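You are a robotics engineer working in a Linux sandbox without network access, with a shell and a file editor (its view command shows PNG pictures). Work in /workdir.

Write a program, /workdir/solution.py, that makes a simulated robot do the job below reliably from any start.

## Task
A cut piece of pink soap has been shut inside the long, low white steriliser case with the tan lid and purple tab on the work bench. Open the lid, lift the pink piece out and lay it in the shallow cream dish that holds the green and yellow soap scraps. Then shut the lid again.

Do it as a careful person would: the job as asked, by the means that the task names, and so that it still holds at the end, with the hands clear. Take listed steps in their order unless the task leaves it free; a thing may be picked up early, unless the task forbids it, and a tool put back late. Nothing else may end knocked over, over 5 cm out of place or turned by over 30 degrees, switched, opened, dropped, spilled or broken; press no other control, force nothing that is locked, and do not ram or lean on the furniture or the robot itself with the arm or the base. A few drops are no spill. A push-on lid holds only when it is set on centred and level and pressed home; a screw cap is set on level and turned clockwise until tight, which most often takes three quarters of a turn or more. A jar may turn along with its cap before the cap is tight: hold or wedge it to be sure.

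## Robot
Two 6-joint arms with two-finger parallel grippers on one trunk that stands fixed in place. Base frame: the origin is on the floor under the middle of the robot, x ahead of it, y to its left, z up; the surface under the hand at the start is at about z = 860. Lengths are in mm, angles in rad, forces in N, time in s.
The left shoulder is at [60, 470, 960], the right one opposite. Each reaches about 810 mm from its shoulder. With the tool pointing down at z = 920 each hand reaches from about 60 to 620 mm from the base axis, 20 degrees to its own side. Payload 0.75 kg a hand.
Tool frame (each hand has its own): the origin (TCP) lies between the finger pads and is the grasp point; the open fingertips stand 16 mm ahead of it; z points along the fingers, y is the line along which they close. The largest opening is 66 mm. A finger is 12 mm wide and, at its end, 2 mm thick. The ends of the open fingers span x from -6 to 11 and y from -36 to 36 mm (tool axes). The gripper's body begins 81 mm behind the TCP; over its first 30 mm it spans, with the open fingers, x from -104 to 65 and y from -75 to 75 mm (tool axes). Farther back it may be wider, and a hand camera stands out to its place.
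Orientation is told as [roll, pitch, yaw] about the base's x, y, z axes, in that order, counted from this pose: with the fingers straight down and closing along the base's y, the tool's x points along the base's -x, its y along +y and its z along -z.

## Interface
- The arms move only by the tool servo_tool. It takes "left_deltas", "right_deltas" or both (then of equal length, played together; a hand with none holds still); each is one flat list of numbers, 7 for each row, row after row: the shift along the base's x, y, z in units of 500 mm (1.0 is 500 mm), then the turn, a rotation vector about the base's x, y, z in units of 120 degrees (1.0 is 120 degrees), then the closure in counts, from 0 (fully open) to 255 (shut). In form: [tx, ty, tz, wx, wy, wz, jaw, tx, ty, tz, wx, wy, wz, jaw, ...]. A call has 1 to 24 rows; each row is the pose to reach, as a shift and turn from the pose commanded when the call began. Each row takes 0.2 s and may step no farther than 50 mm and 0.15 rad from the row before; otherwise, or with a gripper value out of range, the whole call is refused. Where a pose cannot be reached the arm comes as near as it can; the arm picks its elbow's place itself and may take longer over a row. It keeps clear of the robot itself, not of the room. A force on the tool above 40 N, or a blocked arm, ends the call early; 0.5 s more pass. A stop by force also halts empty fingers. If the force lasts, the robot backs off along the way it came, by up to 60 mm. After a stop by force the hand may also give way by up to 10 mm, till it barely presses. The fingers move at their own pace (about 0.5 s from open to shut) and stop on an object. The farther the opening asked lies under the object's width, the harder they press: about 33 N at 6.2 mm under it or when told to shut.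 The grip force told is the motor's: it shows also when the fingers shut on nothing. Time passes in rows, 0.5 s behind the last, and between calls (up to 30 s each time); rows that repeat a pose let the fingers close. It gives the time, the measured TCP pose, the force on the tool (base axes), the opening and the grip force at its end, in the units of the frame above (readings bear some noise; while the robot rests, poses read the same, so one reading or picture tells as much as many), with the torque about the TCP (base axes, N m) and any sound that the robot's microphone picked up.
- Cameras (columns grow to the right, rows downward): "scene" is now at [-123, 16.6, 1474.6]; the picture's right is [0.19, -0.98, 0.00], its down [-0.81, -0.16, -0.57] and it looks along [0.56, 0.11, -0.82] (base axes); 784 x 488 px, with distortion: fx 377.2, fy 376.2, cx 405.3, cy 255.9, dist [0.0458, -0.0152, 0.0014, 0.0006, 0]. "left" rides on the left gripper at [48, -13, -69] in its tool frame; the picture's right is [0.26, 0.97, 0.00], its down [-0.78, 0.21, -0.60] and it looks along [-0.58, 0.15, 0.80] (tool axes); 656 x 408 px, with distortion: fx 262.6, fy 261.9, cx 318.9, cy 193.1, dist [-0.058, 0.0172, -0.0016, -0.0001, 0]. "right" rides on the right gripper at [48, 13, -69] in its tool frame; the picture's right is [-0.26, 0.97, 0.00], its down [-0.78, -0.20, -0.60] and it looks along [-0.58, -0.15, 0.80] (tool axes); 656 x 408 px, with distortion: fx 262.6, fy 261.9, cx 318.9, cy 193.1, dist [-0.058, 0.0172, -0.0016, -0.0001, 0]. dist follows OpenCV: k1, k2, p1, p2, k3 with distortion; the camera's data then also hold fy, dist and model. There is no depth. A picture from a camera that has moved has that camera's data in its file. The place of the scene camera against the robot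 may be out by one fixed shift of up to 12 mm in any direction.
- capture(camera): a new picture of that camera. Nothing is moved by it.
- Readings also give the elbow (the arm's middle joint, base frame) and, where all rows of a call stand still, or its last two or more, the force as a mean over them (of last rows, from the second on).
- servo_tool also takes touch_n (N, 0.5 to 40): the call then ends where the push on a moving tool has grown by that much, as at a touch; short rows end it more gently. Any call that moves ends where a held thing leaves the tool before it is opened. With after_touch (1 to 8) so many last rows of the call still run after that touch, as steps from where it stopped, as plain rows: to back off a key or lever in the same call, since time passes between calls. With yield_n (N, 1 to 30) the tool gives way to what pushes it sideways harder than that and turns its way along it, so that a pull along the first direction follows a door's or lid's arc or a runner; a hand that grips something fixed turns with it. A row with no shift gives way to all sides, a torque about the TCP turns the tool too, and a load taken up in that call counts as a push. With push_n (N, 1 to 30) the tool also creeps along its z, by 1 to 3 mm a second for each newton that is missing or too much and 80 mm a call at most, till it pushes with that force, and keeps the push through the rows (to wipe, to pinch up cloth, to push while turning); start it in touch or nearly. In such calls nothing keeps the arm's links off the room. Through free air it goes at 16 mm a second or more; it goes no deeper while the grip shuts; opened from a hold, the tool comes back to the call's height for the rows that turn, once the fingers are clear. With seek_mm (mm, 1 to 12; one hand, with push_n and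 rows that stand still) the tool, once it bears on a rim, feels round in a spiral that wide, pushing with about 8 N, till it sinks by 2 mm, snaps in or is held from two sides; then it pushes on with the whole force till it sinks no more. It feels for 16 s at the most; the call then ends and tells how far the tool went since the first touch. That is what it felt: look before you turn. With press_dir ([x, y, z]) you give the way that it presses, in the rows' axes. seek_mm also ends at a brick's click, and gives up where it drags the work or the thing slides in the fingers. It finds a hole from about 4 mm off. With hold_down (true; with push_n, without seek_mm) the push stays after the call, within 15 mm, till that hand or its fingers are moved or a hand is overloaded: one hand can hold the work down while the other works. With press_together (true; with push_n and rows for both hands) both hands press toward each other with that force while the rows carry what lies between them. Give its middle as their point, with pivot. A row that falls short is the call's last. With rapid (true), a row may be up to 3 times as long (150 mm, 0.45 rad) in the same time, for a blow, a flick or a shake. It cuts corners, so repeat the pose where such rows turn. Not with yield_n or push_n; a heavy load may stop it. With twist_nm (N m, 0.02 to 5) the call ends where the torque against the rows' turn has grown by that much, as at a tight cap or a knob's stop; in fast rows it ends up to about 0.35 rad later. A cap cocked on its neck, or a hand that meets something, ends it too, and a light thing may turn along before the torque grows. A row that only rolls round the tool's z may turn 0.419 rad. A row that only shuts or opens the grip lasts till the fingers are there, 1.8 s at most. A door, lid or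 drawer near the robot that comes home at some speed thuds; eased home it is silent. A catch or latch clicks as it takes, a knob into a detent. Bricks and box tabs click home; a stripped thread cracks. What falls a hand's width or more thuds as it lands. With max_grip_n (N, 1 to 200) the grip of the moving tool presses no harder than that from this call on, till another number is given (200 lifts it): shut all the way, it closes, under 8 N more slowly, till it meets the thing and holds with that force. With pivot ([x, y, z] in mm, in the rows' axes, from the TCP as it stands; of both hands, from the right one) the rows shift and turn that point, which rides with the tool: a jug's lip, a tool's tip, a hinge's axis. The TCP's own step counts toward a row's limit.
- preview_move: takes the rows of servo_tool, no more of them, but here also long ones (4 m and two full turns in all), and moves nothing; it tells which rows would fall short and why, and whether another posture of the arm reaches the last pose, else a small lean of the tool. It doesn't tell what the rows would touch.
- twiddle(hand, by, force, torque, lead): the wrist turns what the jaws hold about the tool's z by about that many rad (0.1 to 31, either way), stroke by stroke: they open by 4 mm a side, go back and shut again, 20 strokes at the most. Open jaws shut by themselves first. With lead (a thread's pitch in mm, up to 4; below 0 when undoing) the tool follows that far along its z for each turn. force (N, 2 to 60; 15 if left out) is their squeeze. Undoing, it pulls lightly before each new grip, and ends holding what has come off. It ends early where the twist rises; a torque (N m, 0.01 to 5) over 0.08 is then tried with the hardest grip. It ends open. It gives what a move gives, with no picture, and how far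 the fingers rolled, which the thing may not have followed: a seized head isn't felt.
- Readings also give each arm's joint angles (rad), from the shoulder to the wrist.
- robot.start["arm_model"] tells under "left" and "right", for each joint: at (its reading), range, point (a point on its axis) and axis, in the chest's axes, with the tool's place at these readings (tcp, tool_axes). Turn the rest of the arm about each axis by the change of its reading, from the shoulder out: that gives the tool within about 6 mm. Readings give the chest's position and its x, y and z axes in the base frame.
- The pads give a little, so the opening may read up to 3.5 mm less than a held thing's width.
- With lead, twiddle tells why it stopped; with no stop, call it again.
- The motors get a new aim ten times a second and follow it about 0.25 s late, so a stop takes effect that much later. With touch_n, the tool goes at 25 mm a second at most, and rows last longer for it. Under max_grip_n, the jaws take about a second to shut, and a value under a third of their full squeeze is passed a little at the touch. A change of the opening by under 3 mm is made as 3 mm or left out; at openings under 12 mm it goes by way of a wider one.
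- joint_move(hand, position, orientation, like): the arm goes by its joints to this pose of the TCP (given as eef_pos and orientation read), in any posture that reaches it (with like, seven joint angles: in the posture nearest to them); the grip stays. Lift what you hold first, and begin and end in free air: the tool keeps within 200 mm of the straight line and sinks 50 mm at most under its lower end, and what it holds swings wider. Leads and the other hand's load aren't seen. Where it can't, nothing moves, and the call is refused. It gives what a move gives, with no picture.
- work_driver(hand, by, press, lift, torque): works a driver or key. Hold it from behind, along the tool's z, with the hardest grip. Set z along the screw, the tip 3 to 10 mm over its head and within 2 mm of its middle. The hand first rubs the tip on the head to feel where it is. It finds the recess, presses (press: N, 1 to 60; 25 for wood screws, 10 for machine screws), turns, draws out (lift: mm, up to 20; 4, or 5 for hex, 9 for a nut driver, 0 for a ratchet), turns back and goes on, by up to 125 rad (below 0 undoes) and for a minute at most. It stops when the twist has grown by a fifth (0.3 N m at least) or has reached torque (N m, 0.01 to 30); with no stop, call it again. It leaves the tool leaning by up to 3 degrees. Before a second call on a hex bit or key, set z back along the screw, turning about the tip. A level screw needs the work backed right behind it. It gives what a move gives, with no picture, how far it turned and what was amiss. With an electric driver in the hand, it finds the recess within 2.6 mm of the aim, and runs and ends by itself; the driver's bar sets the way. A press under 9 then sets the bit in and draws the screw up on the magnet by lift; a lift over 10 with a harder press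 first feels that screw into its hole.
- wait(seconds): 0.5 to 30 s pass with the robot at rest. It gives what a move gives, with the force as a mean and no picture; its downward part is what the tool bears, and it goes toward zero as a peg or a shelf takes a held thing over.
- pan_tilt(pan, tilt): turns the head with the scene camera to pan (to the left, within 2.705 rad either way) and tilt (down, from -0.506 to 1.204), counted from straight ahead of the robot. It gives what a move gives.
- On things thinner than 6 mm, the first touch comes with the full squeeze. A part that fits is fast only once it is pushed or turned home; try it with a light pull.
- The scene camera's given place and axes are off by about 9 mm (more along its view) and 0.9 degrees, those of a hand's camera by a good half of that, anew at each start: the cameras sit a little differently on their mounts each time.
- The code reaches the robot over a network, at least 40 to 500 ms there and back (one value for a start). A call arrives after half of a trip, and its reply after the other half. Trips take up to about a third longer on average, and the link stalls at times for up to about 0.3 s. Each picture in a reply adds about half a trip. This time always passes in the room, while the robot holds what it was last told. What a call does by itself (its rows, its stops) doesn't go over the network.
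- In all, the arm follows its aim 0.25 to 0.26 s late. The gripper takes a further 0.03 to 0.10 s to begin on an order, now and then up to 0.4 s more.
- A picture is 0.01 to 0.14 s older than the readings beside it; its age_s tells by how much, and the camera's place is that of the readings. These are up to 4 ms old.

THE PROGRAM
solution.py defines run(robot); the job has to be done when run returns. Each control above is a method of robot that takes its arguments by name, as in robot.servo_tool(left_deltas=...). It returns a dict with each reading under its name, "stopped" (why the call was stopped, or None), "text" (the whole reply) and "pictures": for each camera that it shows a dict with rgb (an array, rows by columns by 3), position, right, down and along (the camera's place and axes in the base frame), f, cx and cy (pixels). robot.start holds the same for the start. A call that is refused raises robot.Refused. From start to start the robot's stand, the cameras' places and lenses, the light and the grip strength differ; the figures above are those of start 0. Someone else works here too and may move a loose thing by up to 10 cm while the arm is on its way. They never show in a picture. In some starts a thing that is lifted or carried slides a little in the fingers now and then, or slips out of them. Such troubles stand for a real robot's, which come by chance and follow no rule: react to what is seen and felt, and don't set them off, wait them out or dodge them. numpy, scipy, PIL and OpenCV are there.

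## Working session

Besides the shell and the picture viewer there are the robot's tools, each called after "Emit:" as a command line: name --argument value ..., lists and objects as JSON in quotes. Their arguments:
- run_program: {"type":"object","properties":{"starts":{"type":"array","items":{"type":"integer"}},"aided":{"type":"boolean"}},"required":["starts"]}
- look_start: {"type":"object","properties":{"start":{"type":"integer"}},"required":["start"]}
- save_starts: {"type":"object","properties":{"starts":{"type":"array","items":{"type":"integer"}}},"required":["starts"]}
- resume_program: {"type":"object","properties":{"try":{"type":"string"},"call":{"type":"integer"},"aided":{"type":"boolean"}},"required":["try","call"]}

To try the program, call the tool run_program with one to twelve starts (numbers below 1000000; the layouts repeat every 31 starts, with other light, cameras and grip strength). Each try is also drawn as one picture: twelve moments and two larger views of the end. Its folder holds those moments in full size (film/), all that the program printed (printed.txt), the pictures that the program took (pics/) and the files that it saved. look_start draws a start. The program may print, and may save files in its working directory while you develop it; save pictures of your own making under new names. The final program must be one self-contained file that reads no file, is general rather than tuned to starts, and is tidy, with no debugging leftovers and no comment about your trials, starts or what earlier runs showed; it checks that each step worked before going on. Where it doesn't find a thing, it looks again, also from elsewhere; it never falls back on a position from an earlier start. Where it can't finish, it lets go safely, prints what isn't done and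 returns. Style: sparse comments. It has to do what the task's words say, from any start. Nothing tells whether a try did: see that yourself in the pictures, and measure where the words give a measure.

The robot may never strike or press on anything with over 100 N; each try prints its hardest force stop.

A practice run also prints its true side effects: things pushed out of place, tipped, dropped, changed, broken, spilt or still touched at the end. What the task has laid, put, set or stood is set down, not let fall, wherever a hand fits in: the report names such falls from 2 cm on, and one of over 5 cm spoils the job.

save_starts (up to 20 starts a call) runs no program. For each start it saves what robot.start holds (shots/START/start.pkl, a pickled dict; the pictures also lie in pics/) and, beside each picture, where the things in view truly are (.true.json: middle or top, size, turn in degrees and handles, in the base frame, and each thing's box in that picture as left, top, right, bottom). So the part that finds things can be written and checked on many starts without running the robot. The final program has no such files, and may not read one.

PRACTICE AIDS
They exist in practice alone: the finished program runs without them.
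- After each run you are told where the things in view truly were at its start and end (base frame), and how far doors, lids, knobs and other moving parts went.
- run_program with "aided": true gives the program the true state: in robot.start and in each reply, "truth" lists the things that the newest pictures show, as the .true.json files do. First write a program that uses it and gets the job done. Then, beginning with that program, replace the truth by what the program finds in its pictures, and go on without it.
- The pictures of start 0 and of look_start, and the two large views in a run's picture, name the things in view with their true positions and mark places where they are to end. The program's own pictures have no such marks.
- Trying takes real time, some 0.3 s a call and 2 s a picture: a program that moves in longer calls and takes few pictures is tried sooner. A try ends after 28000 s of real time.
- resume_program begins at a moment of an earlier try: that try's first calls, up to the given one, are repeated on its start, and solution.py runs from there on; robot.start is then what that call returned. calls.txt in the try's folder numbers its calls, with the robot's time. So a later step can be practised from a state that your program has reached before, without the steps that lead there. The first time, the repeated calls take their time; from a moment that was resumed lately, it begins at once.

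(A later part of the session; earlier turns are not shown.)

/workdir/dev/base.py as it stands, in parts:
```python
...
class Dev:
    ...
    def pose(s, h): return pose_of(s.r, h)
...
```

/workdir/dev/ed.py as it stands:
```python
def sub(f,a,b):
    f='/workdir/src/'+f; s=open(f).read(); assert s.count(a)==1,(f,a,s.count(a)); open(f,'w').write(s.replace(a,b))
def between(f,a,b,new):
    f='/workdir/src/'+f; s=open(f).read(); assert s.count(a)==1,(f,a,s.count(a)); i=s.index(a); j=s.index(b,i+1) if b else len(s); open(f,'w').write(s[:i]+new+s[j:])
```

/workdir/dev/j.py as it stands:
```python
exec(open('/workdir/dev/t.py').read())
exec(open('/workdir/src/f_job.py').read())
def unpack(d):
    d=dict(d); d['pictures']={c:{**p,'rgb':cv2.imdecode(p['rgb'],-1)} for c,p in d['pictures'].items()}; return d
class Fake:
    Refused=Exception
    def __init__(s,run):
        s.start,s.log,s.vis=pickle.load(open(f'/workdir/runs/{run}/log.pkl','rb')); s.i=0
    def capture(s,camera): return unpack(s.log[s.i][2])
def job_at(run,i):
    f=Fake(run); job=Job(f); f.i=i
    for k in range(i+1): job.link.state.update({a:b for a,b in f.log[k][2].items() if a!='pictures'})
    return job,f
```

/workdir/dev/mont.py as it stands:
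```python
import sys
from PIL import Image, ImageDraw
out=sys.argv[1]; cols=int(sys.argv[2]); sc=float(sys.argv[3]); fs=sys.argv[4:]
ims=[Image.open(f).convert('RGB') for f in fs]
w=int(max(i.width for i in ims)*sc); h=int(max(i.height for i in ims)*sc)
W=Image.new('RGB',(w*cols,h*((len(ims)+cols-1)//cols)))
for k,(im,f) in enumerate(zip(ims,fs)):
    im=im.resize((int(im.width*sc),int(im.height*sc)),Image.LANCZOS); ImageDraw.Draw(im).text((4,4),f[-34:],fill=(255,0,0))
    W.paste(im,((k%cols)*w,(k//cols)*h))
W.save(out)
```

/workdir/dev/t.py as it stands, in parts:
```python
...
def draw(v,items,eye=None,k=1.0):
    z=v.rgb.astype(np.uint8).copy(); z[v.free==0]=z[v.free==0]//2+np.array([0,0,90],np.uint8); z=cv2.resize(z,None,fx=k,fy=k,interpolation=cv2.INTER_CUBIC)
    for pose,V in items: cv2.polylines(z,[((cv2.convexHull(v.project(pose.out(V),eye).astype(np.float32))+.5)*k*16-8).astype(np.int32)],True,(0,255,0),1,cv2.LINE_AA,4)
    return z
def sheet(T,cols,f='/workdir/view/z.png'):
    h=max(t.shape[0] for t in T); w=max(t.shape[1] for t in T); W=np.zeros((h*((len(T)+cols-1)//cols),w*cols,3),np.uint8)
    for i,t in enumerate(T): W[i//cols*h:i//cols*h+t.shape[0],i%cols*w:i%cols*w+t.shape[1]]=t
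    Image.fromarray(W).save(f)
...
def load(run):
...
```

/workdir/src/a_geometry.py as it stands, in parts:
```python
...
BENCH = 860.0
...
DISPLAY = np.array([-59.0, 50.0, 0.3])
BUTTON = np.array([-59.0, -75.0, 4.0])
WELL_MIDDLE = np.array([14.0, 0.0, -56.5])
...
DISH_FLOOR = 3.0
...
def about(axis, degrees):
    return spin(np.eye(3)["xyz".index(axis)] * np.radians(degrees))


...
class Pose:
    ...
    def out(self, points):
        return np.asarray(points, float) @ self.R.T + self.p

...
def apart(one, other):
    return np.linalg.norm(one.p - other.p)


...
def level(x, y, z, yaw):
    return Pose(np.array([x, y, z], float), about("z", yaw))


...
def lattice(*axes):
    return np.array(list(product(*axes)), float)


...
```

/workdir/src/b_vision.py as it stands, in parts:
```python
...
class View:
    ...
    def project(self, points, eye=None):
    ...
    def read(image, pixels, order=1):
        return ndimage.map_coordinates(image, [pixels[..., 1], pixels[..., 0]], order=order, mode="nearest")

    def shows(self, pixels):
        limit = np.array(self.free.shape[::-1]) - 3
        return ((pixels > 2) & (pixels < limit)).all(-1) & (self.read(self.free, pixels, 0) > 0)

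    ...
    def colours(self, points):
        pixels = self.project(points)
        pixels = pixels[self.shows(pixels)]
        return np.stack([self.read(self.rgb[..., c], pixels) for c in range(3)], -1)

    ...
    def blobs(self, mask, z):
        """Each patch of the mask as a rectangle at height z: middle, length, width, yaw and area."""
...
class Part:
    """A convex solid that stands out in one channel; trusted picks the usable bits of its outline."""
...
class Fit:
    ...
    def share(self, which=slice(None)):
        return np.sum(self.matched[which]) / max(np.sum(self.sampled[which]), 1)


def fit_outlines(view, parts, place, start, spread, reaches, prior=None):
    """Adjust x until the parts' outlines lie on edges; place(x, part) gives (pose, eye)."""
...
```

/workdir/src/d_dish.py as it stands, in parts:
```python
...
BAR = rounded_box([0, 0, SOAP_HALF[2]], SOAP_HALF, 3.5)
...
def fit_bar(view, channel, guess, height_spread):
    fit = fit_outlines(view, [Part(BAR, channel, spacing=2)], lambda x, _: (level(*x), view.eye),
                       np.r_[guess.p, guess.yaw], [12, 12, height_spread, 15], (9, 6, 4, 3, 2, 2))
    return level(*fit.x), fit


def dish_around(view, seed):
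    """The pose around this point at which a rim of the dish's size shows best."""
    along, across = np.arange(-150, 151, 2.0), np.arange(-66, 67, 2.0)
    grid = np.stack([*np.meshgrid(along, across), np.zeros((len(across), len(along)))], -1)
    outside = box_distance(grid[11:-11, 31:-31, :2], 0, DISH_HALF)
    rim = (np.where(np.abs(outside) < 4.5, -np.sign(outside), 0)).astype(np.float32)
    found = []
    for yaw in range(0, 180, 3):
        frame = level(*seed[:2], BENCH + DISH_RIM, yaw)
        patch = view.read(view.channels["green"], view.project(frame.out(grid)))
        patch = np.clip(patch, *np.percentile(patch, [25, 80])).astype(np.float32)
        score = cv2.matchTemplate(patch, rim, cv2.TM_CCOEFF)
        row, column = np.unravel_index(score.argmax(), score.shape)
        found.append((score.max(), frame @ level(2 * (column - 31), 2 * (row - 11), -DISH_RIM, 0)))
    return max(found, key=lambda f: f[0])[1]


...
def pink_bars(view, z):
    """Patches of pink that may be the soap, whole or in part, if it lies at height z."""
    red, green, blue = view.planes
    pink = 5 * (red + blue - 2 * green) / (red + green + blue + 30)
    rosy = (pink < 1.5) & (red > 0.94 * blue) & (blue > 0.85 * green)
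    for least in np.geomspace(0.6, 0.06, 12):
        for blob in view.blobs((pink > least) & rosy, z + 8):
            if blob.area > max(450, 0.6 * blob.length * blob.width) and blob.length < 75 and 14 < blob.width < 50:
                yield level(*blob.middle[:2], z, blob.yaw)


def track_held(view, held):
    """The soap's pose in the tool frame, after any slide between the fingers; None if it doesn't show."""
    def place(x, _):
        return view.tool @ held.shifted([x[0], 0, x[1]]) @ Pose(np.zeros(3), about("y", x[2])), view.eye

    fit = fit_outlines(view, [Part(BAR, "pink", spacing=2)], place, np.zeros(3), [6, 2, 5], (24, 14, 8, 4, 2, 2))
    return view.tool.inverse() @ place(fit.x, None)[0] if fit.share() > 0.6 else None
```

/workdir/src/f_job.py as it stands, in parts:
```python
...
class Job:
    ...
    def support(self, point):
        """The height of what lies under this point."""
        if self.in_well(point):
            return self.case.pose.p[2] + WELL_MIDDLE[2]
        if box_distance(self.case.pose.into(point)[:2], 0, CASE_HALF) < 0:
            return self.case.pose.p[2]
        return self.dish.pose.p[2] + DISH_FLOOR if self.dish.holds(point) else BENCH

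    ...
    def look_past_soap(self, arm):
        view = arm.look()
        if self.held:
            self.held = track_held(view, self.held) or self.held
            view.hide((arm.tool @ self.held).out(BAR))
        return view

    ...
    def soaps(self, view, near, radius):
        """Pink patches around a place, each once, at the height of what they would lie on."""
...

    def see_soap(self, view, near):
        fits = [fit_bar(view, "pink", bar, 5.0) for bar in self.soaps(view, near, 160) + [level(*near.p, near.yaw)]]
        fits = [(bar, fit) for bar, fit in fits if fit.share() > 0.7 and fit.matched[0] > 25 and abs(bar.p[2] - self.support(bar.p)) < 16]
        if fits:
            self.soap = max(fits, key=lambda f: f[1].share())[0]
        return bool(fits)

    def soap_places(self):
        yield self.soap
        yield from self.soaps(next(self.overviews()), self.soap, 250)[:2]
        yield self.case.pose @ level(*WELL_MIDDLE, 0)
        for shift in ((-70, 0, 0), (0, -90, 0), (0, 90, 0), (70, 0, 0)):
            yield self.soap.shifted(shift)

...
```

Emit:
run_program --starts '[18,19,20,21]' --aided true

```text
start 18: the program ran to its end; ended at 341 s after 152 calls; force stops 0; side effects: none; picture: runs/020_start18/film.png
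truly, at the start (base frame, mm): uv steriliser lid middle [430.0, 100.0, 939.0], turned to -0.0 degrees (shut 0.0, open 105.0); soap scrap dish middle [370.0, -170.0, 867.0], turned 90.0 degrees; uv steriliser start button middle [357.0, 25.0, 934.0], slid to -0.0 (shut 0.0, open 3.0); uv steriliser box middle [416.0, 100.0, 897.0], turned -90.0 degrees; uv steriliser box cord middle [530.0, 75.0, 877.0]; spent battery box middle [550.0, -440.0, 882.0], turned -94.0 degrees; soap scrap middle [367.0, -220.0, 868.0], turned -85.0 degrees; reading glasses middle [550.0, 300.0, 868.0], turned 98.0 degrees; link bracelet middle [610.0, 165.0, 865.0], turned 90.0 degrees; soap scrap middle [370.0, -170.0, 868.0], turned -93.0 degrees; ultrasonic cleaner start button middle [675.0, 302.0, 980.0], slid to -0.0 (shut 0.0, open 3.0); battery middle [540.0, -255.0, 867.0], turned 95.0 degrees; furred tap aerator middle [625.0, 230.0, 866.0], turned 90.0 degrees; baby soother middle [610.0, 35.0, 878.0], turned 110.0 degrees; uv steriliser box plug middle [640.0, 60.0, 881.0], turned -89.0 degrees
truly, at the end (base frame, mm): uv steriliser lid middle [429.0, 101.0, 939.0], turned to -0.0 degrees (shut 0.0, open 105.0); soap scrap middle [360.0, -105.0, 868.0], turned 90.0 degrees; soap scrap dish middle [370.0, -170.0, 867.0], turned 90.0 degrees; soap scrap middle [367.0, -220.0, 868.0], turned -85.0 degrees; spent battery box middle [550.0, -440.0, 882.0], turned -94.0 degrees; soap scrap middle [370.0, -170.0, 868.0], turned -93.0 degrees; nine-volt battery middle [550.0, 460.0, 868.0], turned -100.0 degrees; reading glasses middle [550.0, 300.0, 868.0], turned 98.0 degrees; battery middle [540.0, -255.0, 867.0], turned 95.0 degrees; smoke detector test button middle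 [559.0, 609.0, 896.0], slid to -0.0 (shut 0.0, open 3.0); uv steriliser box middle [416.0, 101.0, 897.0], turned -90.0 degrees; smoke detector middle [588.0, 604.0, 878.0], turned -100.0 degrees; smoke detector battery flap middle [608.0, 600.0, 899.0], turned to -0.0 degrees (shut 0.0, open 110.0); ultrasonic cleaner start button middle [675.0, 302.0, 980.0], slid to -0.0 (shut 0.0, open 3.0); bench inner right top drawer middle [425.0, -390.0, 706.0], slid to 0.0 (shut 0.0, open 347.0); uv steriliser start button middle [357.0, 26.0, 934.0], slid to -0.0 (shut 0.0, open 3.0)
truly, parts that move: uv steriliser lid turns from 0 (shut) to 105 (open) degrees: -0 at the start, -0 to 100.4 on the way, -0 at the end; uv steriliser start button slides from 0 (shut) to 3 (open) mm: -0 at the start, -0 to -0 on the way, -0 at the end; ultrasonic cleaner start button slides from 0 (shut) to 3 (open) mm: -0 at the start, -0 to -0 on the way, -0 at the end; smoke detector test button slides from 0 (shut) to 3 (open) mm: -0 at the start, -0 to -0 on the way, -0 at the end; smoke detector battery flap turns from 0 (shut) to 110 (open) degrees: -0 at the start, -0 to -0 on the way, -0 at the end; bench inner right top drawer slides from 0 (shut) to 347 (open) mm: 0 at the start, 0 to 0 on the way, 0 at the end; bench inner left top drawer slides from 0 (shut) to 347 (open) mm: 0 at the start, 0 to 0 on the way, 0 at the end; ultrasonic cleaner lid turns from 0 (shut) to 105 (open) degrees: -0 at the start, -0 to -0 on the way, -0 at the end
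DROP ('left', 'take_soap') [437.3  99.  940.3]
While trying to lay the pink soap in the dish: the left arm was stopped: the held thing left the tool
DROP ('left', 'lay_on_bench') [ 372.6   58.1 1000. ]
While trying to lay the pink soap in the dish: the left arm was stopped: the held thing left the tool
DROP ('right', 'lay_in_dish') [ 361.8 -102.9  899.1]
While trying to lay the pink soap in the dish: the right arm was stopped: the held thing left the tool

start 19: the program ran to its end; ended at 254 s after 98 calls; force stops 0; side effects: soap end was dropped, not set down; picture: runs/020_start19/film.png
truly, at the start (base frame, mm): uv steriliser lid middle [430.0, 50.0, 939.0], turned to -0.0 degrees (shut 0.0, open 105.0); soap scrap dish middle [370.0, -220.0, 867.0], turned 90.0 degrees; uv steriliser start button middle [357.0, -25.0, 934.0], slid to -0.0 (shut 0.0, open 3.0); uv steriliser box middle [416.0, 50.0, 897.0], turned -90.0 degrees; soap scrap middle [370.0, -220.0, 868.0], turned -93.0 degrees; soap scrap middle [367.0, -270.0, 868.0], turned -85.0 degrees; uv steriliser box cord middle [530.0, 25.0, 877.0]; rechargeable battery middle [570.0, -105.0, 870.0], turned -174.0 degrees; rechargeable battery middle [570.0, -150.0, 870.0], turned -177.0 degrees; battery tray middle [570.0, -150.0, 868.0], turned -90.0 degrees; reading glasses middle [550.0, 250.0, 868.0], turned 98.0 degrees; rechargeable battery middle [570.0, -195.0, 870.0], turned -180.0 degrees; battery middle [540.0, -305.0, 867.0], turned 95.0 degrees
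truly, at the end (base frame, mm): uv steriliser lid middle [503.0, 50.0, 997.0], turned to 100.6 degrees (shut 0.0, open 105.0); soap scrap middle [416.0, 41.0, 883.0], turned 138.0 degrees; soap scrap dish middle [370.0, -220.0, 867.0], turned 90.0 degrees; soap scrap middle [367.0, -270.0, 868.0], turned -85.0 degrees; soap scrap middle [370.0, -220.0, 868.0], turned -93.0 degrees; nine-volt battery middle [550.0, 410.0, 868.0], turned -100.0 degrees; spent battery box middle [550.0, -490.0, 882.0], turned -94.0 degrees; smoke detector test button middle [559.0, 559.0, 896.0], slid to -0.0 (shut 0.0, open 3.0); battery middle [540.0, -305.0, 867.0], turned 95.0 degrees; reading glasses middle [550.0, 250.0, 868.0], turned 98.0 degrees; smoke detector middle [588.0, 554.0, 878.0], turned -100.0 degrees; smoke detector battery flap middle [608.0, 550.0, 899.0], turned to -0.0 degrees (shut 0.0, open 110.0); bench inner right top drawer middle [425.0, -440.0, 706.0], slid to 0.0 (shut 0.0, open 347.0); uv steriliser start button middle [357.0, -26.0, 934.0], slid to -0.0 (shut 0.0, open 3.0); bench far left top drawer middle [425.0, 520.0, 706.0], slid to 0.0 (shut 0.0, open 347.0); rechargeable battery middle [570.0, -195.0, 870.0], turned -180.0 degrees
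truly, parts that move: uv steriliser lid turns from 0 (shut) to 105 (open) degrees: -0 at the start, -0 to 100.6 on the way, 100.6 at the end; uv steriliser start button slides from 0 (shut) to 3 (open) mm: -0 at the start, -0 to -0 on the way, -0 at the end; smoke detector test button slides from 0 (shut) to 3 (open) mm: -0 at the start, -0 to -0 on the way, -0 at the end; smoke detector battery flap turns from 0 (shut) to 110 (open) degrees: -0 at the start, -0 to -0 on the way, -0 at the end; bench inner right top drawer slides from 0 (shut) to 347 (open) mm: 0 at the start, 0 to 0 on the way, 0 at the end; bench far left top drawer slides from 0 (shut) to 347 (open) mm: 0 at the start, 0 to 0 on the way, 0 at the end; ultrasonic cleaner start button slides from 0 (shut) to 3 (open) mm: -0 at the start, -0 to -0 on the way, -0 at the end; bench inner left top drawer slides from 0 (shut) to 347 (open) mm: 0 at the start, 0 to 0 on the way, 0 at the end
DROP ('left', 'take_soap') [430.9  49.1 914. ]
While trying to lay the pink soap in the dish: the left arm was stopped: the held thing left the tool
DROP ('left', 'lay_on_bench') [410.2  36.1 954.1]
While trying to lay the pink soap in the dish: the left arm was stopped: the held thing left the tool
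While trying to lay the pink soap in the dish: the left hand has no room to take the soap
While trying to lay the pink soap in the dish: the left hand has no room to take the soap
While trying to lay the pink soap in the dish: the left hand has no room to take the soap
While trying to lay the pink soap in the dish: the left hand has no room to take the soap
While trying to lay the pink soap in the dish: the left hand has no room to take the soap
While trying to lay the pink soap in the dish: the left hand has no room to take the soap
While trying to lay the pink soap in the dish: the left hand has no room to take the soap
Giving up: could not lay the pink soap in the dish. Not done: lay the pink soap in the dish; shut the lid.

start 20: the program ran to its end; ended at 349 s after 149 calls; force stops 0; side effects: none; picture: runs/020_start20/film.png
truly, at the start (base frame, mm): uv steriliser lid middle [480.0, 100.0, 939.0], turned to -0.0 degrees (shut 0.0, open 105.0); soap scrap dish middle [420.0, -170.0, 867.0], turned 90.0 degrees; uv steriliser start button middle [407.0, 25.0, 934.0], slid to -0.0 (shut 0.0, open 3.0); uv steriliser box middle [466.0, 100.0, 897.0], turned -90.0 degrees; soap scrap middle [417.0, -220.0, 868.0], turned -85.0 degrees; spent battery box middle [600.0, -440.0, 882.0], turned -94.0 degrees; uv steriliser box cord middle [580.0, 75.0, 877.0]; soap scrap middle [420.0, -170.0, 868.0], turned -93.0 degrees
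truly, at the end (base frame, mm): uv steriliser lid middle [478.0, 101.0, 939.0], turned to -0.0 degrees (shut 0.0, open 105.0); soap scrap middle [422.0, -121.0, 868.0], turned 90.0 degrees; soap scrap dish middle [420.0, -170.0, 867.0], turned 90.0 degrees; soap scrap middle [417.0, -220.0, 868.0], turned -85.0 degrees; soap scrap middle [420.0, -170.0, 868.0], turned -93.0 degrees; spent battery box middle [600.0, -440.0, 882.0], turned -94.0 degrees; nine-volt battery middle [600.0, 460.0, 868.0], turned -100.0 degrees; reading glasses middle [600.0, 300.0, 868.0], turned 98.0 degrees; uv steriliser box middle [465.0, 101.0, 897.0], turned -90.0 degrees; battery middle [590.0, -255.0, 867.0], turned 95.0 degrees; smoke detector test button middle [609.0, 609.0, 896.0], slid to -0.0 (shut 0.0, open 3.0)
truly, parts that move: uv steriliser lid turns from 0 (shut) to 105 (open) degrees: -0 at the start, -0 to 101.7 on the way, -0 at the end; uv steriliser start button slides from 0 (shut) to 3 (open) mm: -0 at the start, -0 to -0 on the way, -0 at the end; smoke detector test button slides from 0 (shut) to 3 (open) mm: -0 at the start, -0 to -0 on the way, -0 at the end; bench inner left top drawer slides from 0 (shut) to 347 (open) mm: 0 at the start, 0 to 0 on the way, 0 at the end; ultrasonic cleaner start button slides from 0 (shut) to 3 (open) mm: -0 at the start, -0 to -0 on the way, -0 at the end; ultrasonic cleaner lid turns from 0 (shut) to 105 (open) degrees: -0 at the start, -0 to -0 on the way, -0 at the end; bench inner left second drawer slides from 0 (shut) to 347 (open) mm: 0 at the start, 0 to 0 on the way, 0 at the end; bench inner right top drawer slides from 0 (shut) to 347 (open) mm: 0 at the start, 0 to 0 on the way, 0 at the end
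DROP ('left', 'take_soap') [483.3  99.7 931.9]
While trying to lay the pink soap in the dish: the left arm was stopped: the held thing left the tool
DROP ('left', 'lay_on_bench') [475.6 106.  957.3]
While trying to lay the pink soap in the dish: the left arm was stopped: the held thing left the tool
DROP ('right', 'lay_in_dish') [ 411.  -119.3  905.3]
While trying to lay the pink soap in the dish: the right arm was stopped: the held thing left the tool

start 21: the program ran to its end; ended at 460 s after 202 calls; force stops 0; side effects: soap end was dropped, not set down; picture: runs/020_start21/film.png
truly, at the start (base frame, mm): uv steriliser lid middle [480.0, 100.0, 939.0], turned to -0.0 degrees (shut 0.0, open 105.0); soap scrap dish middle [420.0, -170.0, 867.0], turned 90.0 degrees; uv steriliser start button middle [407.0, 25.0, 934.0], slid to -0.0 (shut 0.0, open 3.0); uv steriliser box middle [466.0, 100.0, 897.0], turned -90.0 degrees; soap scrap middle [417.0, -220.0, 868.0], turned -85.0 degrees; uv steriliser box cord middle [580.0, 75.0, 877.0]; spent battery box middle [600.0, -440.0, 882.0], turned -94.0 degrees; reading glasses middle [600.0, 300.0, 868.0], turned 98.0 degrees; soap scrap middle [420.0, -170.0, 868.0], turned -93.0 degrees
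truly, at the end (base frame, mm): uv steriliser lid middle [551.0, 100.0, 997.0], turned to 99.3 degrees (shut 0.0, open 105.0); soap scrap middle [505.0, 113.0, 894.0], turned 147.0 degrees; soap scrap dish middle [420.0, -170.0, 867.0], turned 90.0 degrees; soap scrap middle [417.0, -220.0, 868.0], turned -85.0 degrees; soap scrap middle [420.0, -170.0, 868.0], turned -93.0 degrees; spent battery box middle [600.0, -440.0, 882.0], turned -94.0 degrees; nine-volt battery middle [600.0, 460.0, 868.0], turned -100.0 degrees; battery middle [590.0, -255.0, 867.0], turned 95.0 degrees; uv steriliser box middle [466.0, 99.0, 897.0], turned -89.0 degrees; reading glasses middle [600.0, 300.0, 868.0], turned 98.0 degrees
truly, parts that move: uv steriliser lid turns from 0 (shut) to 105 (open) degrees: -0 at the start, -0 to 99.3 on the way, 99.3 at the end; uv steriliser start button slides from 0 (shut) to 3 (open) mm: -0 at the start, -0 to -0 on the way, -0 at the end; smoke detector test button slides from 0 (shut) to 3 (open) mm: -0 at the start, -0 to -0 on the way, -0 at the end; ultrasonic cleaner start button slides from 0 (shut) to 3 (open) mm: -0 at the start, -0 to -0 on the way, -0 at the end; bench inner left top drawer slides from 0 (shut) to 347 (open) mm: 0 at the start, 0 to 0 on the way, 0 at the end; ultrasonic cleaner lid turns from 0 (shut) to 105 (open) degrees: -0 at the start, -0 to -0 on the way, -0 at the end; bench inner right top drawer slides from 0 (shut) to 347 (open) mm: 0 at the start, 0 to 0 on the way, 0 at the end; battery test button slides from 0 (shut) to 3 (open) mm: -0 at the start, -0 to -0 on the way, -0 at the end
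DROP ('left', 'take_soap') [491.   96.9 942.3]
While trying to lay the pink soap in the dish: the left arm was stopped: the held thing left the tool
While trying to lay the pink soap in the dish: the left hand has no clear way to [ 508.  102. 1098.]
DROP ('left', 'lay_on_bench') [437.   60.8 958.7]
While trying to lay the pink soap in the dish: the left arm was stopped: the held thing left the tool
While trying to lay the pink soap in the dish: the pink soap is not to be seen
While trying to lay the pink soap in the dish: the soap is not where it was
While trying to lay the pink soap in the dish: the pink soap is not to be seen
While trying to lay the pink soap in the dish: the soap is not where it was
While trying to lay the pink soap in the dish: the pink soap is not to be seen
While trying to lay the pink soap in the dish: the pink soap is not to be seen
While trying to lay the pink soap in the dish: the pink soap is not to be seen
Giving up: could not lay the pink soap in the dish. Not done: lay the pink soap in the dish; shut the lid.
```

```bash
cd /workdir; for r in runs/01[678]* runs/020_start{18,20}; do echo $r $(grep -E "\] take_soap|track_held" $r/trace.txt | sed -E 's/^\[[0-9 .]*\] +//; s/take_soap/| T/; s/track_held/h/; s/ y-?[0-9.]+//' | tr -s ' ' | tr '\n' ' '); done; ls runs/020_start21/pics | grep png | tail -30 | tr '\n' ' '
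```

```text
runs/016_start2 | T [-2.1 0. 21. ] t10.1 29.5 h [-2.3 0. 21.6] t6.8 | T [ 4.5 0. 19.2] t10.1 29.5 h [ 4.1 0. 20.1] t9.5
runs/016_start6 | T [-3.9 0. 19. ] t10.2 29.4 h [-4.7 -0. 18.8] t10.3 | T [ 3.8 0. 19.3] t10.0 29.4 h [ 0.1 0. 21.4] t3.6
runs/016_start7 | T [-3.1 0. 19. ] t13.8 29.3 h [-2.6 0. 17.7] t13.1 | T [ 2.7 0. 19.4] t10.1 29.3 h [ 2.7 0. 19. ] t9.6
runs/016_start8 | T [-2.5 0. 18.8] t10.1 29.4 h [-3.3 -0. 19.1] t10.1 | T [ 1.8 0. 20.1] t14.3 29.4 h [ 0.9 0. 22.9] t15.0
runs/017_start10 | T [-4.8 0. 20.7] t13.9 29.4 h [-4.5 0. 21.7] t8.8 | T [ 3.4 0. 20.6] t14.0 29.4 h [ 2.5 0. 21.9] t15.3
runs/017_start11 | T [-6.3 0. 19.4] t14.1 29.3 h [-5.7 0. 18.3] t13.4 | T [ 3.4 0. 19.8] t9.9 29.3 h [ 2. 0. 20.] t9.3
runs/017_start7 | T [-3.6 0. 19.2] t14.0 29.3 h [-3.3 -0. 17.9] t13.6 | T [ 2.6 0. 19.4] t10.1 29.3 h [ 2.8 0. 19. ] t9.8
runs/017_start9 | T [-4.6 0. 20. ] t10.1 29.3 h [-4.7 -0. 18.6] t9.4 | T [ 2.5 0. 20. ] t14.1 29.3 h [ 2.9 -0. 20. ] t14.0
runs/018_start12 | T [-0.2 0. 20.1] t6.0 29.4 h [ 0.1 0. 20.7] t4.3 | T [ 5.9 0. 20.2] t10.2 29.4 h [ 5.7 0. 19.8] t8.5
runs/018_start13 | T [-5.4 0. 18.4] t13.5 29.5 h [-6.5 0. 17.6] t12.5 | T [ 1.2 0. 20.1] t20.1 29.5 h [ 1.5 -0. 19.9] t18.0
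runs/018_start14 | T [-3.1 0. 19.4] t10.1 29.4 h [-3. 0. 18.] t8.6 | T [ 1.1 0. 21.2] t20.1 29.4 h [ 1.3 0. 20.9] t19.7
runs/018_start15 | T [-1.3 0. 20.9] t6.5 29.4 h [-1.1 -0. 19.4] t6.2 | T [ 1.9 0. 20.1] t13.9 29.4 h [ 0.6 -0. 21.7] t12.7
runs/018_start16 | T [-6.5 0. 19.4] t14.1 29.4 h [-6.9 0. 19.3] t14.6 | T [ 2.3 0. 20.4] t20.0 29.4 h [ 3. 0. 20.4] t17.4
runs/018_start17 | T [-4.1 0. 18.9] t10.5 29.2 h [-3.3 0. 18. ] t9.4 | T [ 4.5 0. 20.6] t14.5 29.2 h [ 4.5 0. 20.9] t14.6
runs/020_start18 | T [ 3.1 0. 21.1] t6.0 29.4 | T [ 5.2 0. 18.5] t9.9 47.4 h [ 4.1 -0. 19.8] t10.0 | T [ 2. 0. 20.6] t10.1 29.4
runs/020_start20 | T [-12. 0. 16.] t20.3 32.2 | T [ 0.5 0. 19.1] t0.2 50.7 h [-1.6 0. 20.7] t14.6 | T [ 2.6 0. 19.5] t10.4 29.4
175_left.png 177_left.png 179_left.png 181_left.png 185_left.png 187_scene.png 189_left.png 190_left.png 192_left.png 194_left.png 196_left.png 199_left.png 202_left.png 204_scene.png 206_left.png 207_left.png 208_left.png 210_left.png 212_left.png 214_left.png 217_left.png 220_left.png 222_scene.png 224_left.png 225_left.png 226_left.png 228_left.png 230_left.png 232_left.png 235_left.png 
```

```bash
cd /workdir; P=runs/020_start21/pics; python3 dev/mont.py view/z.png 2 0.9 $P/189_left.png $P/192_left.png $P/224_left.png $P/230_left.png
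```

```text
(no output)
```

View /workdir/view/z.png

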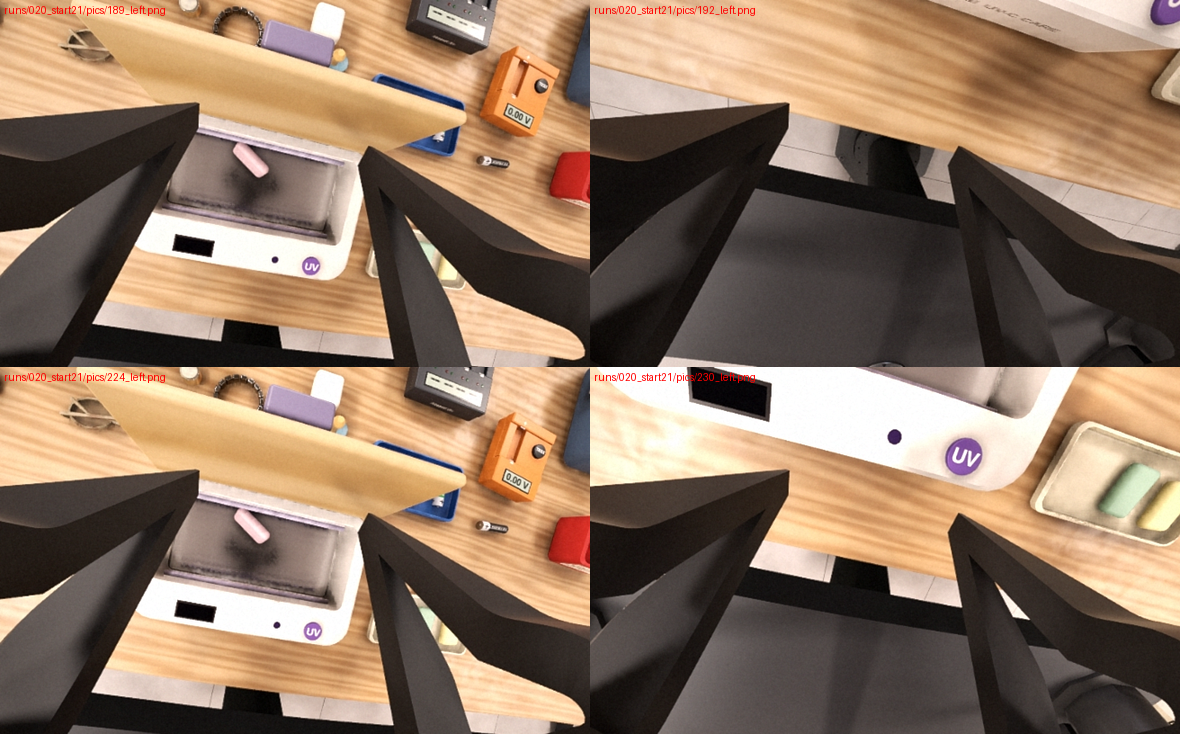

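```bash
cd /workdir; python3 - <<'E'
exec(open('dev/ed.py').read())
D='d_dish.py'
sub(D,'''def dish_around(''','''def fit_tumbled(view, guess):
    """The soap on its edge or leaning: its level footprint, its corners over that and the best fit."""
    def corners(x):
        points = BAR @ (about("y", x[4]) @ about("x", x[5])).T
        return points - [*points.mean(0)[:2], points[:, 2].min()]

    def place(x, _):
        turn = about("y", x[4]) @ about("x", x[5])
        return level(*x[:4]) @ Pose(corners(x)[0] - turn @ BAR[0], turn), view.eye

    fits = [fit_outlines(view, [Part(BAR, "pink", spacing=2)], place, np.r_[guess.p, guess.yaw, lean],
                         [12, 12, 3, 15, 15, 15], (16, 10, 6, 4, 2, 2))
            for lean in ((0, 90), (0, 35), (0, -35), (20, 0), (-20, 0))]
    fit = max(fits, key=Fit.share)
    return level(*fit.x[:4]), corners(fit.x), fit


def dish_around(''')
sub(D,'14 < blob.width < 50','10 < blob.width < 50')
F='f_job.py'
between(F,'    def see_soap(','    def soap_places(','''    def see_soap(self, view, near):
        guesses = self.soaps(view, near, 160)
        flat = [fit_bar(view, "pink", bar, 5.0) for bar in guesses + [level(*near.p, near.yaw)]]
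        flat = [(bar, BAR, fit) for bar, fit in flat]
        for found, least in ((flat, 0.7), ((fit_tumbled(view, bar) for bar in guesses[:3]), 0.8)):
            found = [(bar, corners, fit) for bar, corners, fit in found
                     if fit.share() > least and fit.matched[0] > 25 and abs(bar.p[2] - self.support(bar.p)) < 16]
            if found:
                self.soap, self.corners, _ = max(found, key=lambda f: f[2].share())
                return True
        return False

''')
E
python3 - <<'E'
exec(open('/workdir/dev/j.py').read())
log,vis,dec=load('020_start21')
job,f=job_at('020_start21',0)
T=[]
for name,a,r in vis:
    if name!='see_soap': continue
    view,near,job.case,job.dish=dec(a)
    t=time.time(); ok=job.see_soap(view,near)
    print(view.index,view.cam,ok,len(job.soaps(view,near,160)),job.soap.p,'%.0f'%job.soap.yaw,np.ptp(job.corners,axis=0),'t %.1f'%(time.time()-t),[round(fit_tumbled(view,b)[2].share(),2) for b in job.soaps(view,near,160)])
    if view.index>130: break
E
```

```text
28 left True 4 [488.4 102.1 877.5] 0 [48. 30. 11.] t 0.9 [np.float64(0.75), np.float64(1.0), np.float64(0.57), np.float64(0.65)]
31 left True 1 [486.3 100.5 877.3] -179 [48. 30. 11.] t 1.1 [np.float64(1.0)]
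45 left True 4 [489.1 101.1 877.6] -141 [48. 30. 11.] t 1.1 [np.float64(0.73), np.float64(0.51), np.float64(0.98), np.float64(0.68)]
58 left True 4 [489.  101.2 878.8] 41 [48. 30. 11.] t 1.1 [np.float64(1.0), np.float64(0.74), np.float64(0.98), np.float64(0.77)]
61 left True 1 [487.7 100.2 877.3] 41 [48. 30. 11.] t 1.0 [np.float64(1.0)]
76 left True 3 [394.5 160.9 859.9] 87 [50.9 14.2 35.9] t 1.6 [np.float64(0.72), np.float64(0.74), np.float64(1.0)]
80 left True 3 [393.  159.5 860. ] 87 [50.6 12.7 35.3] t 1.6 [np.float64(0.55), np.float64(0.78), np.float64(1.0)]
81 left True 2 [390.6 160.2 861.2] 89 [48.7 27.3 26.2] t 1.4 [np.float64(0.73), np.float64(1.0)]
82 left True 3 [390.5 160.7 861. ] 89 [49.2 27.4 27.4] t 1.5 [np.float64(0.72), np.float64(1.0), np.float64(0.72)]
84 left False 0 [390.5 160.7 861. ] 89 [49.2 27.4 27.4] t 1.0 []
99 right False 1 [390.5 160.7 861. ] 89 [49.2 27.4 27.4] t 1.1 [np.float64(0.68)]
102 left True 2 [388.4 161.3 860.1] 87 [49.4 29.3 25.9] t 1.5 [np.float64(0.78), np.float64(0.97)]
103 left False 1 [388.4 161.3 860.1] 87 [49.4 29.3 25.9] t 1.2 [np.float64(0.79)]
106 left True 3 [394.1 159.8 859.7] 88 [50.3 12.8 34.7] t 1.9 [np.float64(0.7), np.float64(0.63), np.float64(1.0)]
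110 left True 3 [384.4 162.8 864.7] 90 [48. 30. 11.] t 1.2 [np.float64(0.67), np.float64(0.72), np.float64(1.0)]
112 left False 1 [384.4 162.8 864.7] 90 [48. 30. 11.] t 1.8 [np.float64(0.41)]
115 left False 2 [384.4 162.8 864.7] 90 [48. 30. 11.] t 1.9 [np.float64(0.61), np.float64(0.44)]
119 left True 2 [391.3 160.9 860.4] 89 [49.1 26.6 27.9] t 1.4 [np.float64(0.79), np.float64(1.0)]
120 left True 4 [394.7   4.2 859.4] 41 [37.7 30.1 40.7] t 1.8 [np.float64(0.49), np.float64(1.0), np.float64(0.73), np.float64(1.0)]
121 left True 3 [390.4 162.2 860.6] 89 [48.8 26.8 26.8] t 1.8 [np.float64(0.71), np.float64(1.0), np.float64(0.64)]
123 left False 0 [390.4 162.2 860.6] 89 [48.8 26.8 26.8] t 1.3 []
125 left False 0 [390.4 162.2 860.6] 89 [48.8 26.8 26.8] t 1.3 []
127 left False 1 [390.4 162.2 860.6] 89 [48.8 26.8 26.8] t 1.7 [np.float64(0.23)]
129 left True 2 [388.7 160.3 860.3] 90 [48.3 28.9 22.8] t 1.5 [np.float64(0.98), np.float64(0.77)]
132 left False 2 [388.7 160.3 860.3] 90 [48.3 28.9 22.8] t 2.1 [np.float64(0.56), np.float64(0.45)]
```

```bash
cd /workdir; grep -E "TRUE soap|DROP|take_soap|soap_grasp|see_soap" runs/020_start21/trace.txt | cut -c1-140 | sed -n 8,32p; python3 - <<'E'
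exec(open('/workdir/dev/j.py').read())
log,vis,dec=load('020_start21')
job,f=job_at('020_start21',0)
T=[]
for name,a,r in vis:
    if name!='see_soap': continue
    view,near,job.case,job.dish=dec(a)
    if view.index not in (76,81,110,120): continue
    ok=job.see_soap(view,near)
    T.append(draw(view,[(job.soap,job.corners)]+[(b,BAR*.2) for b in job.soaps(view,near,160)],k=.9))
sheet(T,2)
E
```

```text
[46 ] see_soap True [489.1 101.1 877.6] y-140.7 t0.0
[59 ] see_soap True [489.  101.2 878.8] y41.2 t0.0
[59 ] soap_grasp [488.  104.4 895.6] y16.2 t14.0 30.0 room 4.9 3.9
[62 ] see_soap True [487.7 100.2 877.3] y40.6 t0.0
[62 ] soap_grasp [484.7 101.2 894.2] y15.6 t10.0 30.0 room 0.3 4.3
[65 169.7] take_soap [ 0.   0.  19.2] y-0.1 t10.0 30.4
[66 ]    TRUE soap scrap [478.0, 98.0, 953.0] 111.0 10
[77 ]    TRUE soap scrap [505.0, 113.0, 894.0] 147.0 112
[77 ] see_soap False [435.6  60.1 962.7] y10.5 t6.7
[81 ] see_soap False [435.6  60.1 962.7] y10.5 t6.7
[82 ] see_soap False [435.6  60.1 962.7] y10.5 t6.7
[83 ] see_soap False [435.6  60.1 962.7] y10.5 t6.7
[85 ] see_soap False [435.6  60.1 962.7] y10.5 t6.7
[100 ] see_soap False [435.6  60.1 962.7] y10.5 t6.7
[103 ] see_soap False [435.6  60.1 962.7] y10.5 t6.7
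[104 ] see_soap False [435.6  60.1 962.7] y10.5 t6.7
[107 ] see_soap False [435.6  60.1 962.7] y10.5 t6.7
[111 ] see_soap True [384.4 162.8 864.7] y89.9 t0.0
[111 ] soap_grasp [371.7 162.8 881.1] y-0.1 t20.0 48.0 room 18.8 12.0
[113 ] see_soap False [384.4 162.8 864.7] y89.9 t0.0
[116 ] see_soap False [384.4 162.8 864.7] y89.9 t0.0
[120 ] see_soap False [384.4 162.8 864.7] y89.9 t0.0
[121 ] see_soap False [384.4 162.8 864.7] y89.9 t0.0
[122 ] see_soap False [384.4 162.8 864.7] y89.9 t0.0
[124 ] see_soap False [384.4 162.8 864.7] y89.9 t0.0
```

View /workdir/view/z.png

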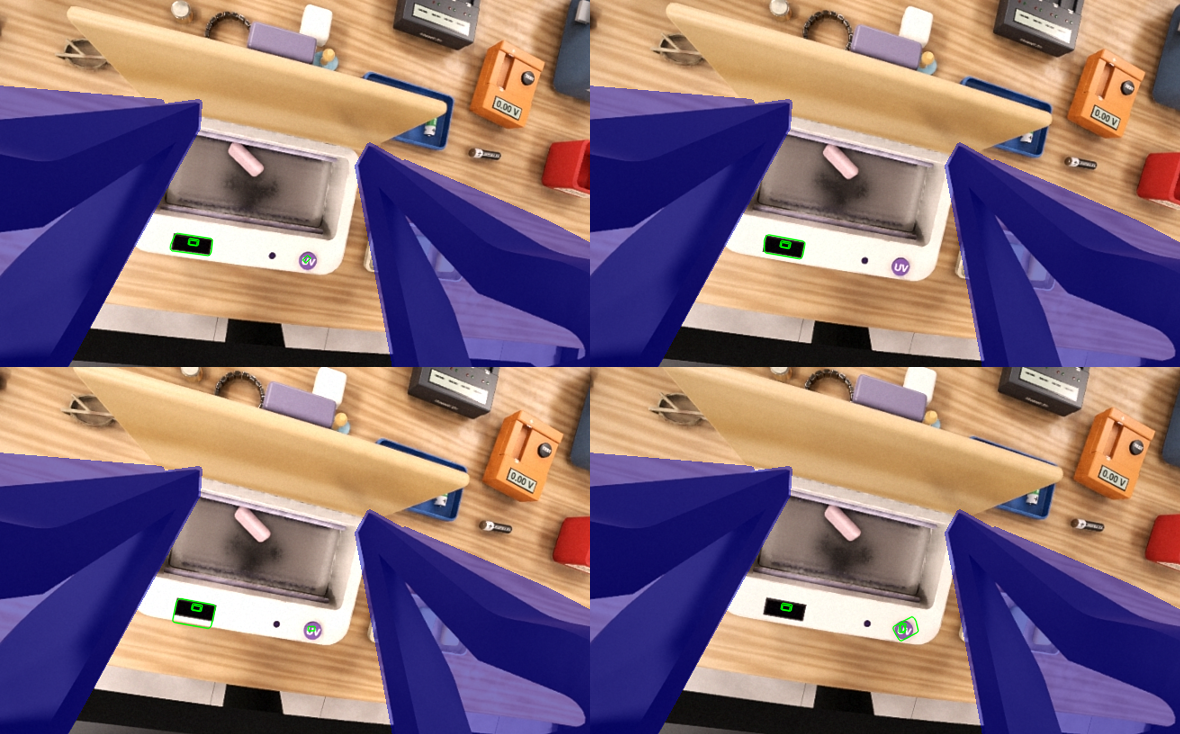

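```bash
cd /workdir; cat > dev/soapcol.py <<'E'
exec(open('/workdir/dev/j.py').read())
import os
for run in sorted(os.listdir('runs')):
    if not run.startswith(('016','017','018','020')): continue
    log,vis,dec=load(run); job,f=job_at(run,0); out=[]
    for name,a,r in vis:
        if name!='see_soap': continue
        view,near,job.case,job.dish=dec(a)
        if len(out)>=5: break
        if job.see_soap(view,near):
            c=np.median(view.colours(job.soap.out(lattice((-12,0,12),(-7,0,7),(11,)))),0)
            out.append('%s/%d'%(' '.join('%3d'%x for x in c),np.percentile(view.rgb.mean(2)[view.free>0],80)))
    print(run,' | '.join(out))
E
python3 dev/soapcol.py; python3 - <<'E'
exec(open('/workdir/dev/j.py').read())
log,vis,dec=load('020_start21')
job,f=job_at('020_start21',0)
for name,a,r in vis:
    if name!='see_soap': continue
    view,near,job.case,job.dish=dec(a)
    if view.index!=76: continue
    for nm,p in (('soap',[505,113,905]),('disp',job.case.pose.out(DISPLAY)),('btn',job.case.pose.out(BUTTON)+[0,7,0]),('floor',[480,60,878])): print(nm,view.colours(np.array([p],float)))
    red, green, blue = view.planes
    pink = 5 * (red + blue - 2 * green) / (red + green + blue + 30)
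    rosy = (pink < 1.5) & (red > 0.94 * blue) & (blue > 0.85 * green)
    for least in np.geomspace(0.6, 0.06, 12):
        print('%.2f'%least,[(b.middle[:2],int(b.length),int(b.width),int(b.area)) for b in view.blobs((pink > least) & rosy, 885) if np.linalg.norm(b.middle[:2]-[505,113])<60 and b.area>200])
E
```

```text
016_start2 221 180 178/179 | 194 157 156/169 | 204 169 166/151 | 193 162 157/124 | 198 172 167/142
016_start6 199 163 158/156 | 196 158 156/153 | 252 202 193/187 | 236 190 181/149 | 254 231 224/179
016_start7 165 133 138/155 | 177 143 150/169 | 241 203 202/183 | 229 192 191/150 | 251 219 220/175
016_start8 176 150 161/143 | 167 143 153/141 | 231 194 193/156 | 209 175 174/138 | 254 228 227/189
017_start10 172 142 138/156 | 165 135 133/150 | 205 179 181/166 | 207 179 182/152 | 245 224 224/178
017_start11 193 156 157/159 | 193 155 156/165 | 223 177 176/162 | 217 173 171/138 | 254 210 207/178
017_start7 176 144 149/166 | 170 137 143/168 | 215 181 181/163 | 224 187 188/145 | 250 218 219/173
017_start9 208 168 164/184 | 195 156 153/189 | 199 172 174/151 | 220 190 190/149 | 222 200 205/162
018_start12 193 161 162/160 | 175 146 147/152 | 254 220 220/198 | 231 194 194/152 | 254 236 236/194
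018_start13 183 160 162/178 | 172 150 152/175 | 234 208 210/178 | 204 179 180/145 | 247 235 240/194
018_start14 145 116 118/117 | 145 116 118/126 | 197 161 159/136 | 203 165 164/129 | 223 188 185/146
018_start15 167 141 148/146 | 170 142 150/160 | 183 154 155/136 | 198 166 168/131 | 198 169 171/140
018_start16 211 180 184/174 | 209 178 185/176 | 219 189 191/159 | 222 191 192/154 | 245 219 219/175
018_start17 215 181 185/181 | 189 158 162/156 | 203 175 180/162 | 209 179 184/145 | 234 208 214/177
020_start18 211 162 153/162 | 202 153 145/165 | 234 180 170/178 | 203 156 148/154 | 206 155 148/175
020_start19 222 172 167/174 | 210 162 159/185 | 241 189 182/185 | 232 180 176/179 | 217 168 164/191
020_start20 182 150 158/141 | 174 141 152/162 | 179 147 156/137 | 171 141 146/129 | 171 139 144/145
020_start21 254 215 215/197 | 242 198 198/189 | 254 209 208/190 | 254 214 214/196 | 239 197 195/192
soap [[240.9 197.2 197.7]]
disp [[4.7 2.5 5.2]]
btn [[202.3 172.2 211.2]]
floor [[110.5  93.4  86.1]]
0.60 []
0.49 []
0.39 []
0.32 [(array([519.4, 100.8]), 149, 26, 528)]
0.26 [(array([454.7, 104.1]), 42, 14, 236), (array([515.2,  88.3]), 178, 45, 2406)]
0.21 [(array([464.7, 102.2]), 165, 36, 897), (array([515.6,  88.1]), 181, 46, 3010)]
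0.17 [(array([486.2, 103.1]), 211, 106, 9815)]
0.14 [(array([485. , 102.9]), 213, 110, 16303)]
0.11 [(array([485.1, 102. ]), 215, 111, 18675)]
0.09 [(array([485. , 100.9]), 218, 112, 19889)]
0.07 [(array([486. , 100.7]), 220, 115, 20698)]
0.06 [(array([489.5,  96. ]), 227, 125, 22127)]
```

```bash
cd /workdir; python3 - <<'E'
exec(open('dev/ed.py').read())
D='d_dish.py'
between(D,'def pink_bars(','def track_held(','''def pinkness(view):
    red, green, blue = view.planes
    pink = 5 * (red + blue - 2 * green) / (red + green + blue + 30)
    light = red > 0.55 * np.percentile(view.rgb[view.free > 0].mean(1), 80)
    return pink * (light & (pink < 1.5) & (red > 0.98 * blue) & (blue > 0.85 * green))


def pink_bars(view, heights):
    """Patches of pink that may be the soap, whole or in part, if it lies at one of these heights."""
    pink = pinkness(view)
    for least in np.geomspace(0.6, 0.06, 12):
        mask = ndimage.binary_opening(pink > least, iterations=2)
        for z in heights:
            for blob in view.blobs(mask, z + 8):
                if blob.area > max(400, 0.6 * blob.length * blob.width) and blob.length < 75 and 10 < blob.width < 50:
                    yield level(*blob.middle[:2], z, blob.yaw)


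def looks_pink(view, corners):
    pixels = view.project((corners + corners.mean(0)) / 2)
    pixels = pixels[view.shows(pixels)]
    return len(pixels) > 0 and np.median(view.read(pinkness(view), pixels)) > 0.03


''')
F='f_job.py'
between(F,'    def soaps(','    def soap_places(','''    def soaps(self, view, near, radius):
        """Pink patches around a place, each once, at the height of what they would lie on."""
        deck, found = self.case.pose.p[2], []
        for bar in pink_bars(view, (deck, deck + WELL_MIDDLE[2], self.dish.pose.p[2] + DISH_FLOOR, BENCH)):
            fresh = all(apart(bar, other) > 5 for other in found)
            if fresh and self.support(bar.p) == bar.p[2] and apart(bar, near) < radius:
                found.append(bar)
        return sorted(found, key=lambda bar: apart(bar, near))

    def see_soap(self, view, near):
        guesses = self.soaps(view, near, 160)
        flat = (fit_bar(view, "pink", bar, 5.0) for bar in guesses + [level(*near.p, near.yaw)])
        tumbled = (fit_tumbled(view, bar) for bar in guesses[:3])
        for found, least in ((((bar, BAR, fit) for bar, fit in flat), 0.7), (tumbled, 0.8)):
            found = [(fit.share(), bar, corners) for bar, corners, fit in found
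                     if fit.share() > least and fit.matched[0] > 25
                     and abs(bar.p[2] - self.support(bar.p)) < 16 and looks_pink(view, bar.out(corners))]
            if found:
                _, self.soap, self.corners = max(found, key=lambda option: option[0])
                return True
        return False

''')
E
cat > dev/soapchk.py <<'E'
exec(open('/workdir/dev/j.py').read())
import os
for run in sorted(os.listdir('runs')):
    if not run.startswith(tuple(sys.argv[1:])): continue
    log,vis,dec=load(run); job,f=job_at(run,0); out=[]
    for name,a,r in vis:
        if name!='see_soap': continue
        view,near,job.case,job.dish=dec(a)
        if len(out)>=14: break
        n=len(job.soaps(view,near,160))
        if job.see_soap(view,near):
            out.append('%d:%d,%d,%d%s'%(n,*job.soap.p,'' if job.corners is BAR else ' T%d'%np.ptp(job.corners[:,2])))
        else: out.append('%d:none'%n)
    print(run,' | '.join(out))
E
python3 dev/soapchk.py 016 017 018 020
```

```text
016_start2 1:480,100,875 | 1:479,100,874 | 1:323,0,857 | 1:323,0,856 | 1:416,-121,860
016_start6 1:436,100,878 | 1:435,101,876 | 1:267,10,860 | 1:268,10,859 | 1:369,-122,862
016_start7 1:438,52,874 | 1:437,52,877 | 1:273,5,861 | 1:274,5,861 | 1:367,-173,861
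016_start8 1:478,100,877 | 1:477,99,876 | 1:333,-6,860 | 1:333,-6,860 | 1:422,-128,862
017_start10 1:433,50,875 | 1:432,51,876 | 1:284,5,860 | 2:285,5,859 | 1:371,-172,862
017_start11 1:481,101,876 | 1:480,100,877 | 2:322,4,858 | 2:322,5,858 | 1:418,-122,860
017_start7 1:438,51,874 | 1:437,51,876 | 1:274,3,861 | 1:274,2,861 | 1:368,-173,861
017_start9 1:427,100,875 | 1:426,99,875 | 1:277,6,860 | 1:277,6,859 | 1:367,-126,861
018_start12 1:427,98,877 | 1:427,98,877 | 2:277,15,858 | 1:277,14,856 | 1:367,-121,861
018_start13 1:425,50,878 | 1:425,50,877 | 1:287,10,860 | 2:287,10,859 | 1:376,-175,862
018_start14 1:471,95,875 | 1:470,95,877 | 1:338,3,859 | 1:337,3,859 | 1:422,-123,861
018_start15 1:429,101,875 | 1:428,100,875 | 1:290,8,860 | 1:290,9,859 | 1:377,-122,860
018_start16 1:432,51,877 | 1:431,51,877 | 1:291,8,858 | 1:292,8,857 | 1:384,-173,861
018_start17 1:475,99,877 | 1:473,98,876 | 1:328,5,856 | 1:329,6,855 | 1:419,-120,859
020_start18 2:434,101,876 | 1:434,100,876 | 1:437,99,876 | 2:437,99,875 | 1:436,98,877 | 1:369,57,933 | 1:368,56,929 | 3:369,56,933 | 1:280,-32,859 | 1:280,-31,859 | 1:361,-103,863
020_start19 4:429,49,874 | 1:429,48,875 | 4:431,47,875 | 1:431,46,875 | 1:430,45,876 | 3:415,41,877 | 2:415,41,876 | 3:415,41,875 | 3:415,41,876 | 1:415,41,876 | 1:416,41,876 | 3:415,41,876 | 2:415,40,876
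020_start20 1:481,100,877 | 1:481,100,877 | 1:487,106,878 | 2:487,106,876 | 1:487,105,876 | 1:468,107,875 | 2:467,106,876 | 1:319,-18,858 | 1:320,-18,858 | 1:410,-118,861
020_start21 2:488,102,877 | 2:486,100,877 | 1:489,101,877 | 2:488,101,878 | 1:487,100,877 | 0:none | 0:none | 2:517,112,879 | 1:none | 1:none | 0:none | 0:none | 0:none | 0:none
```

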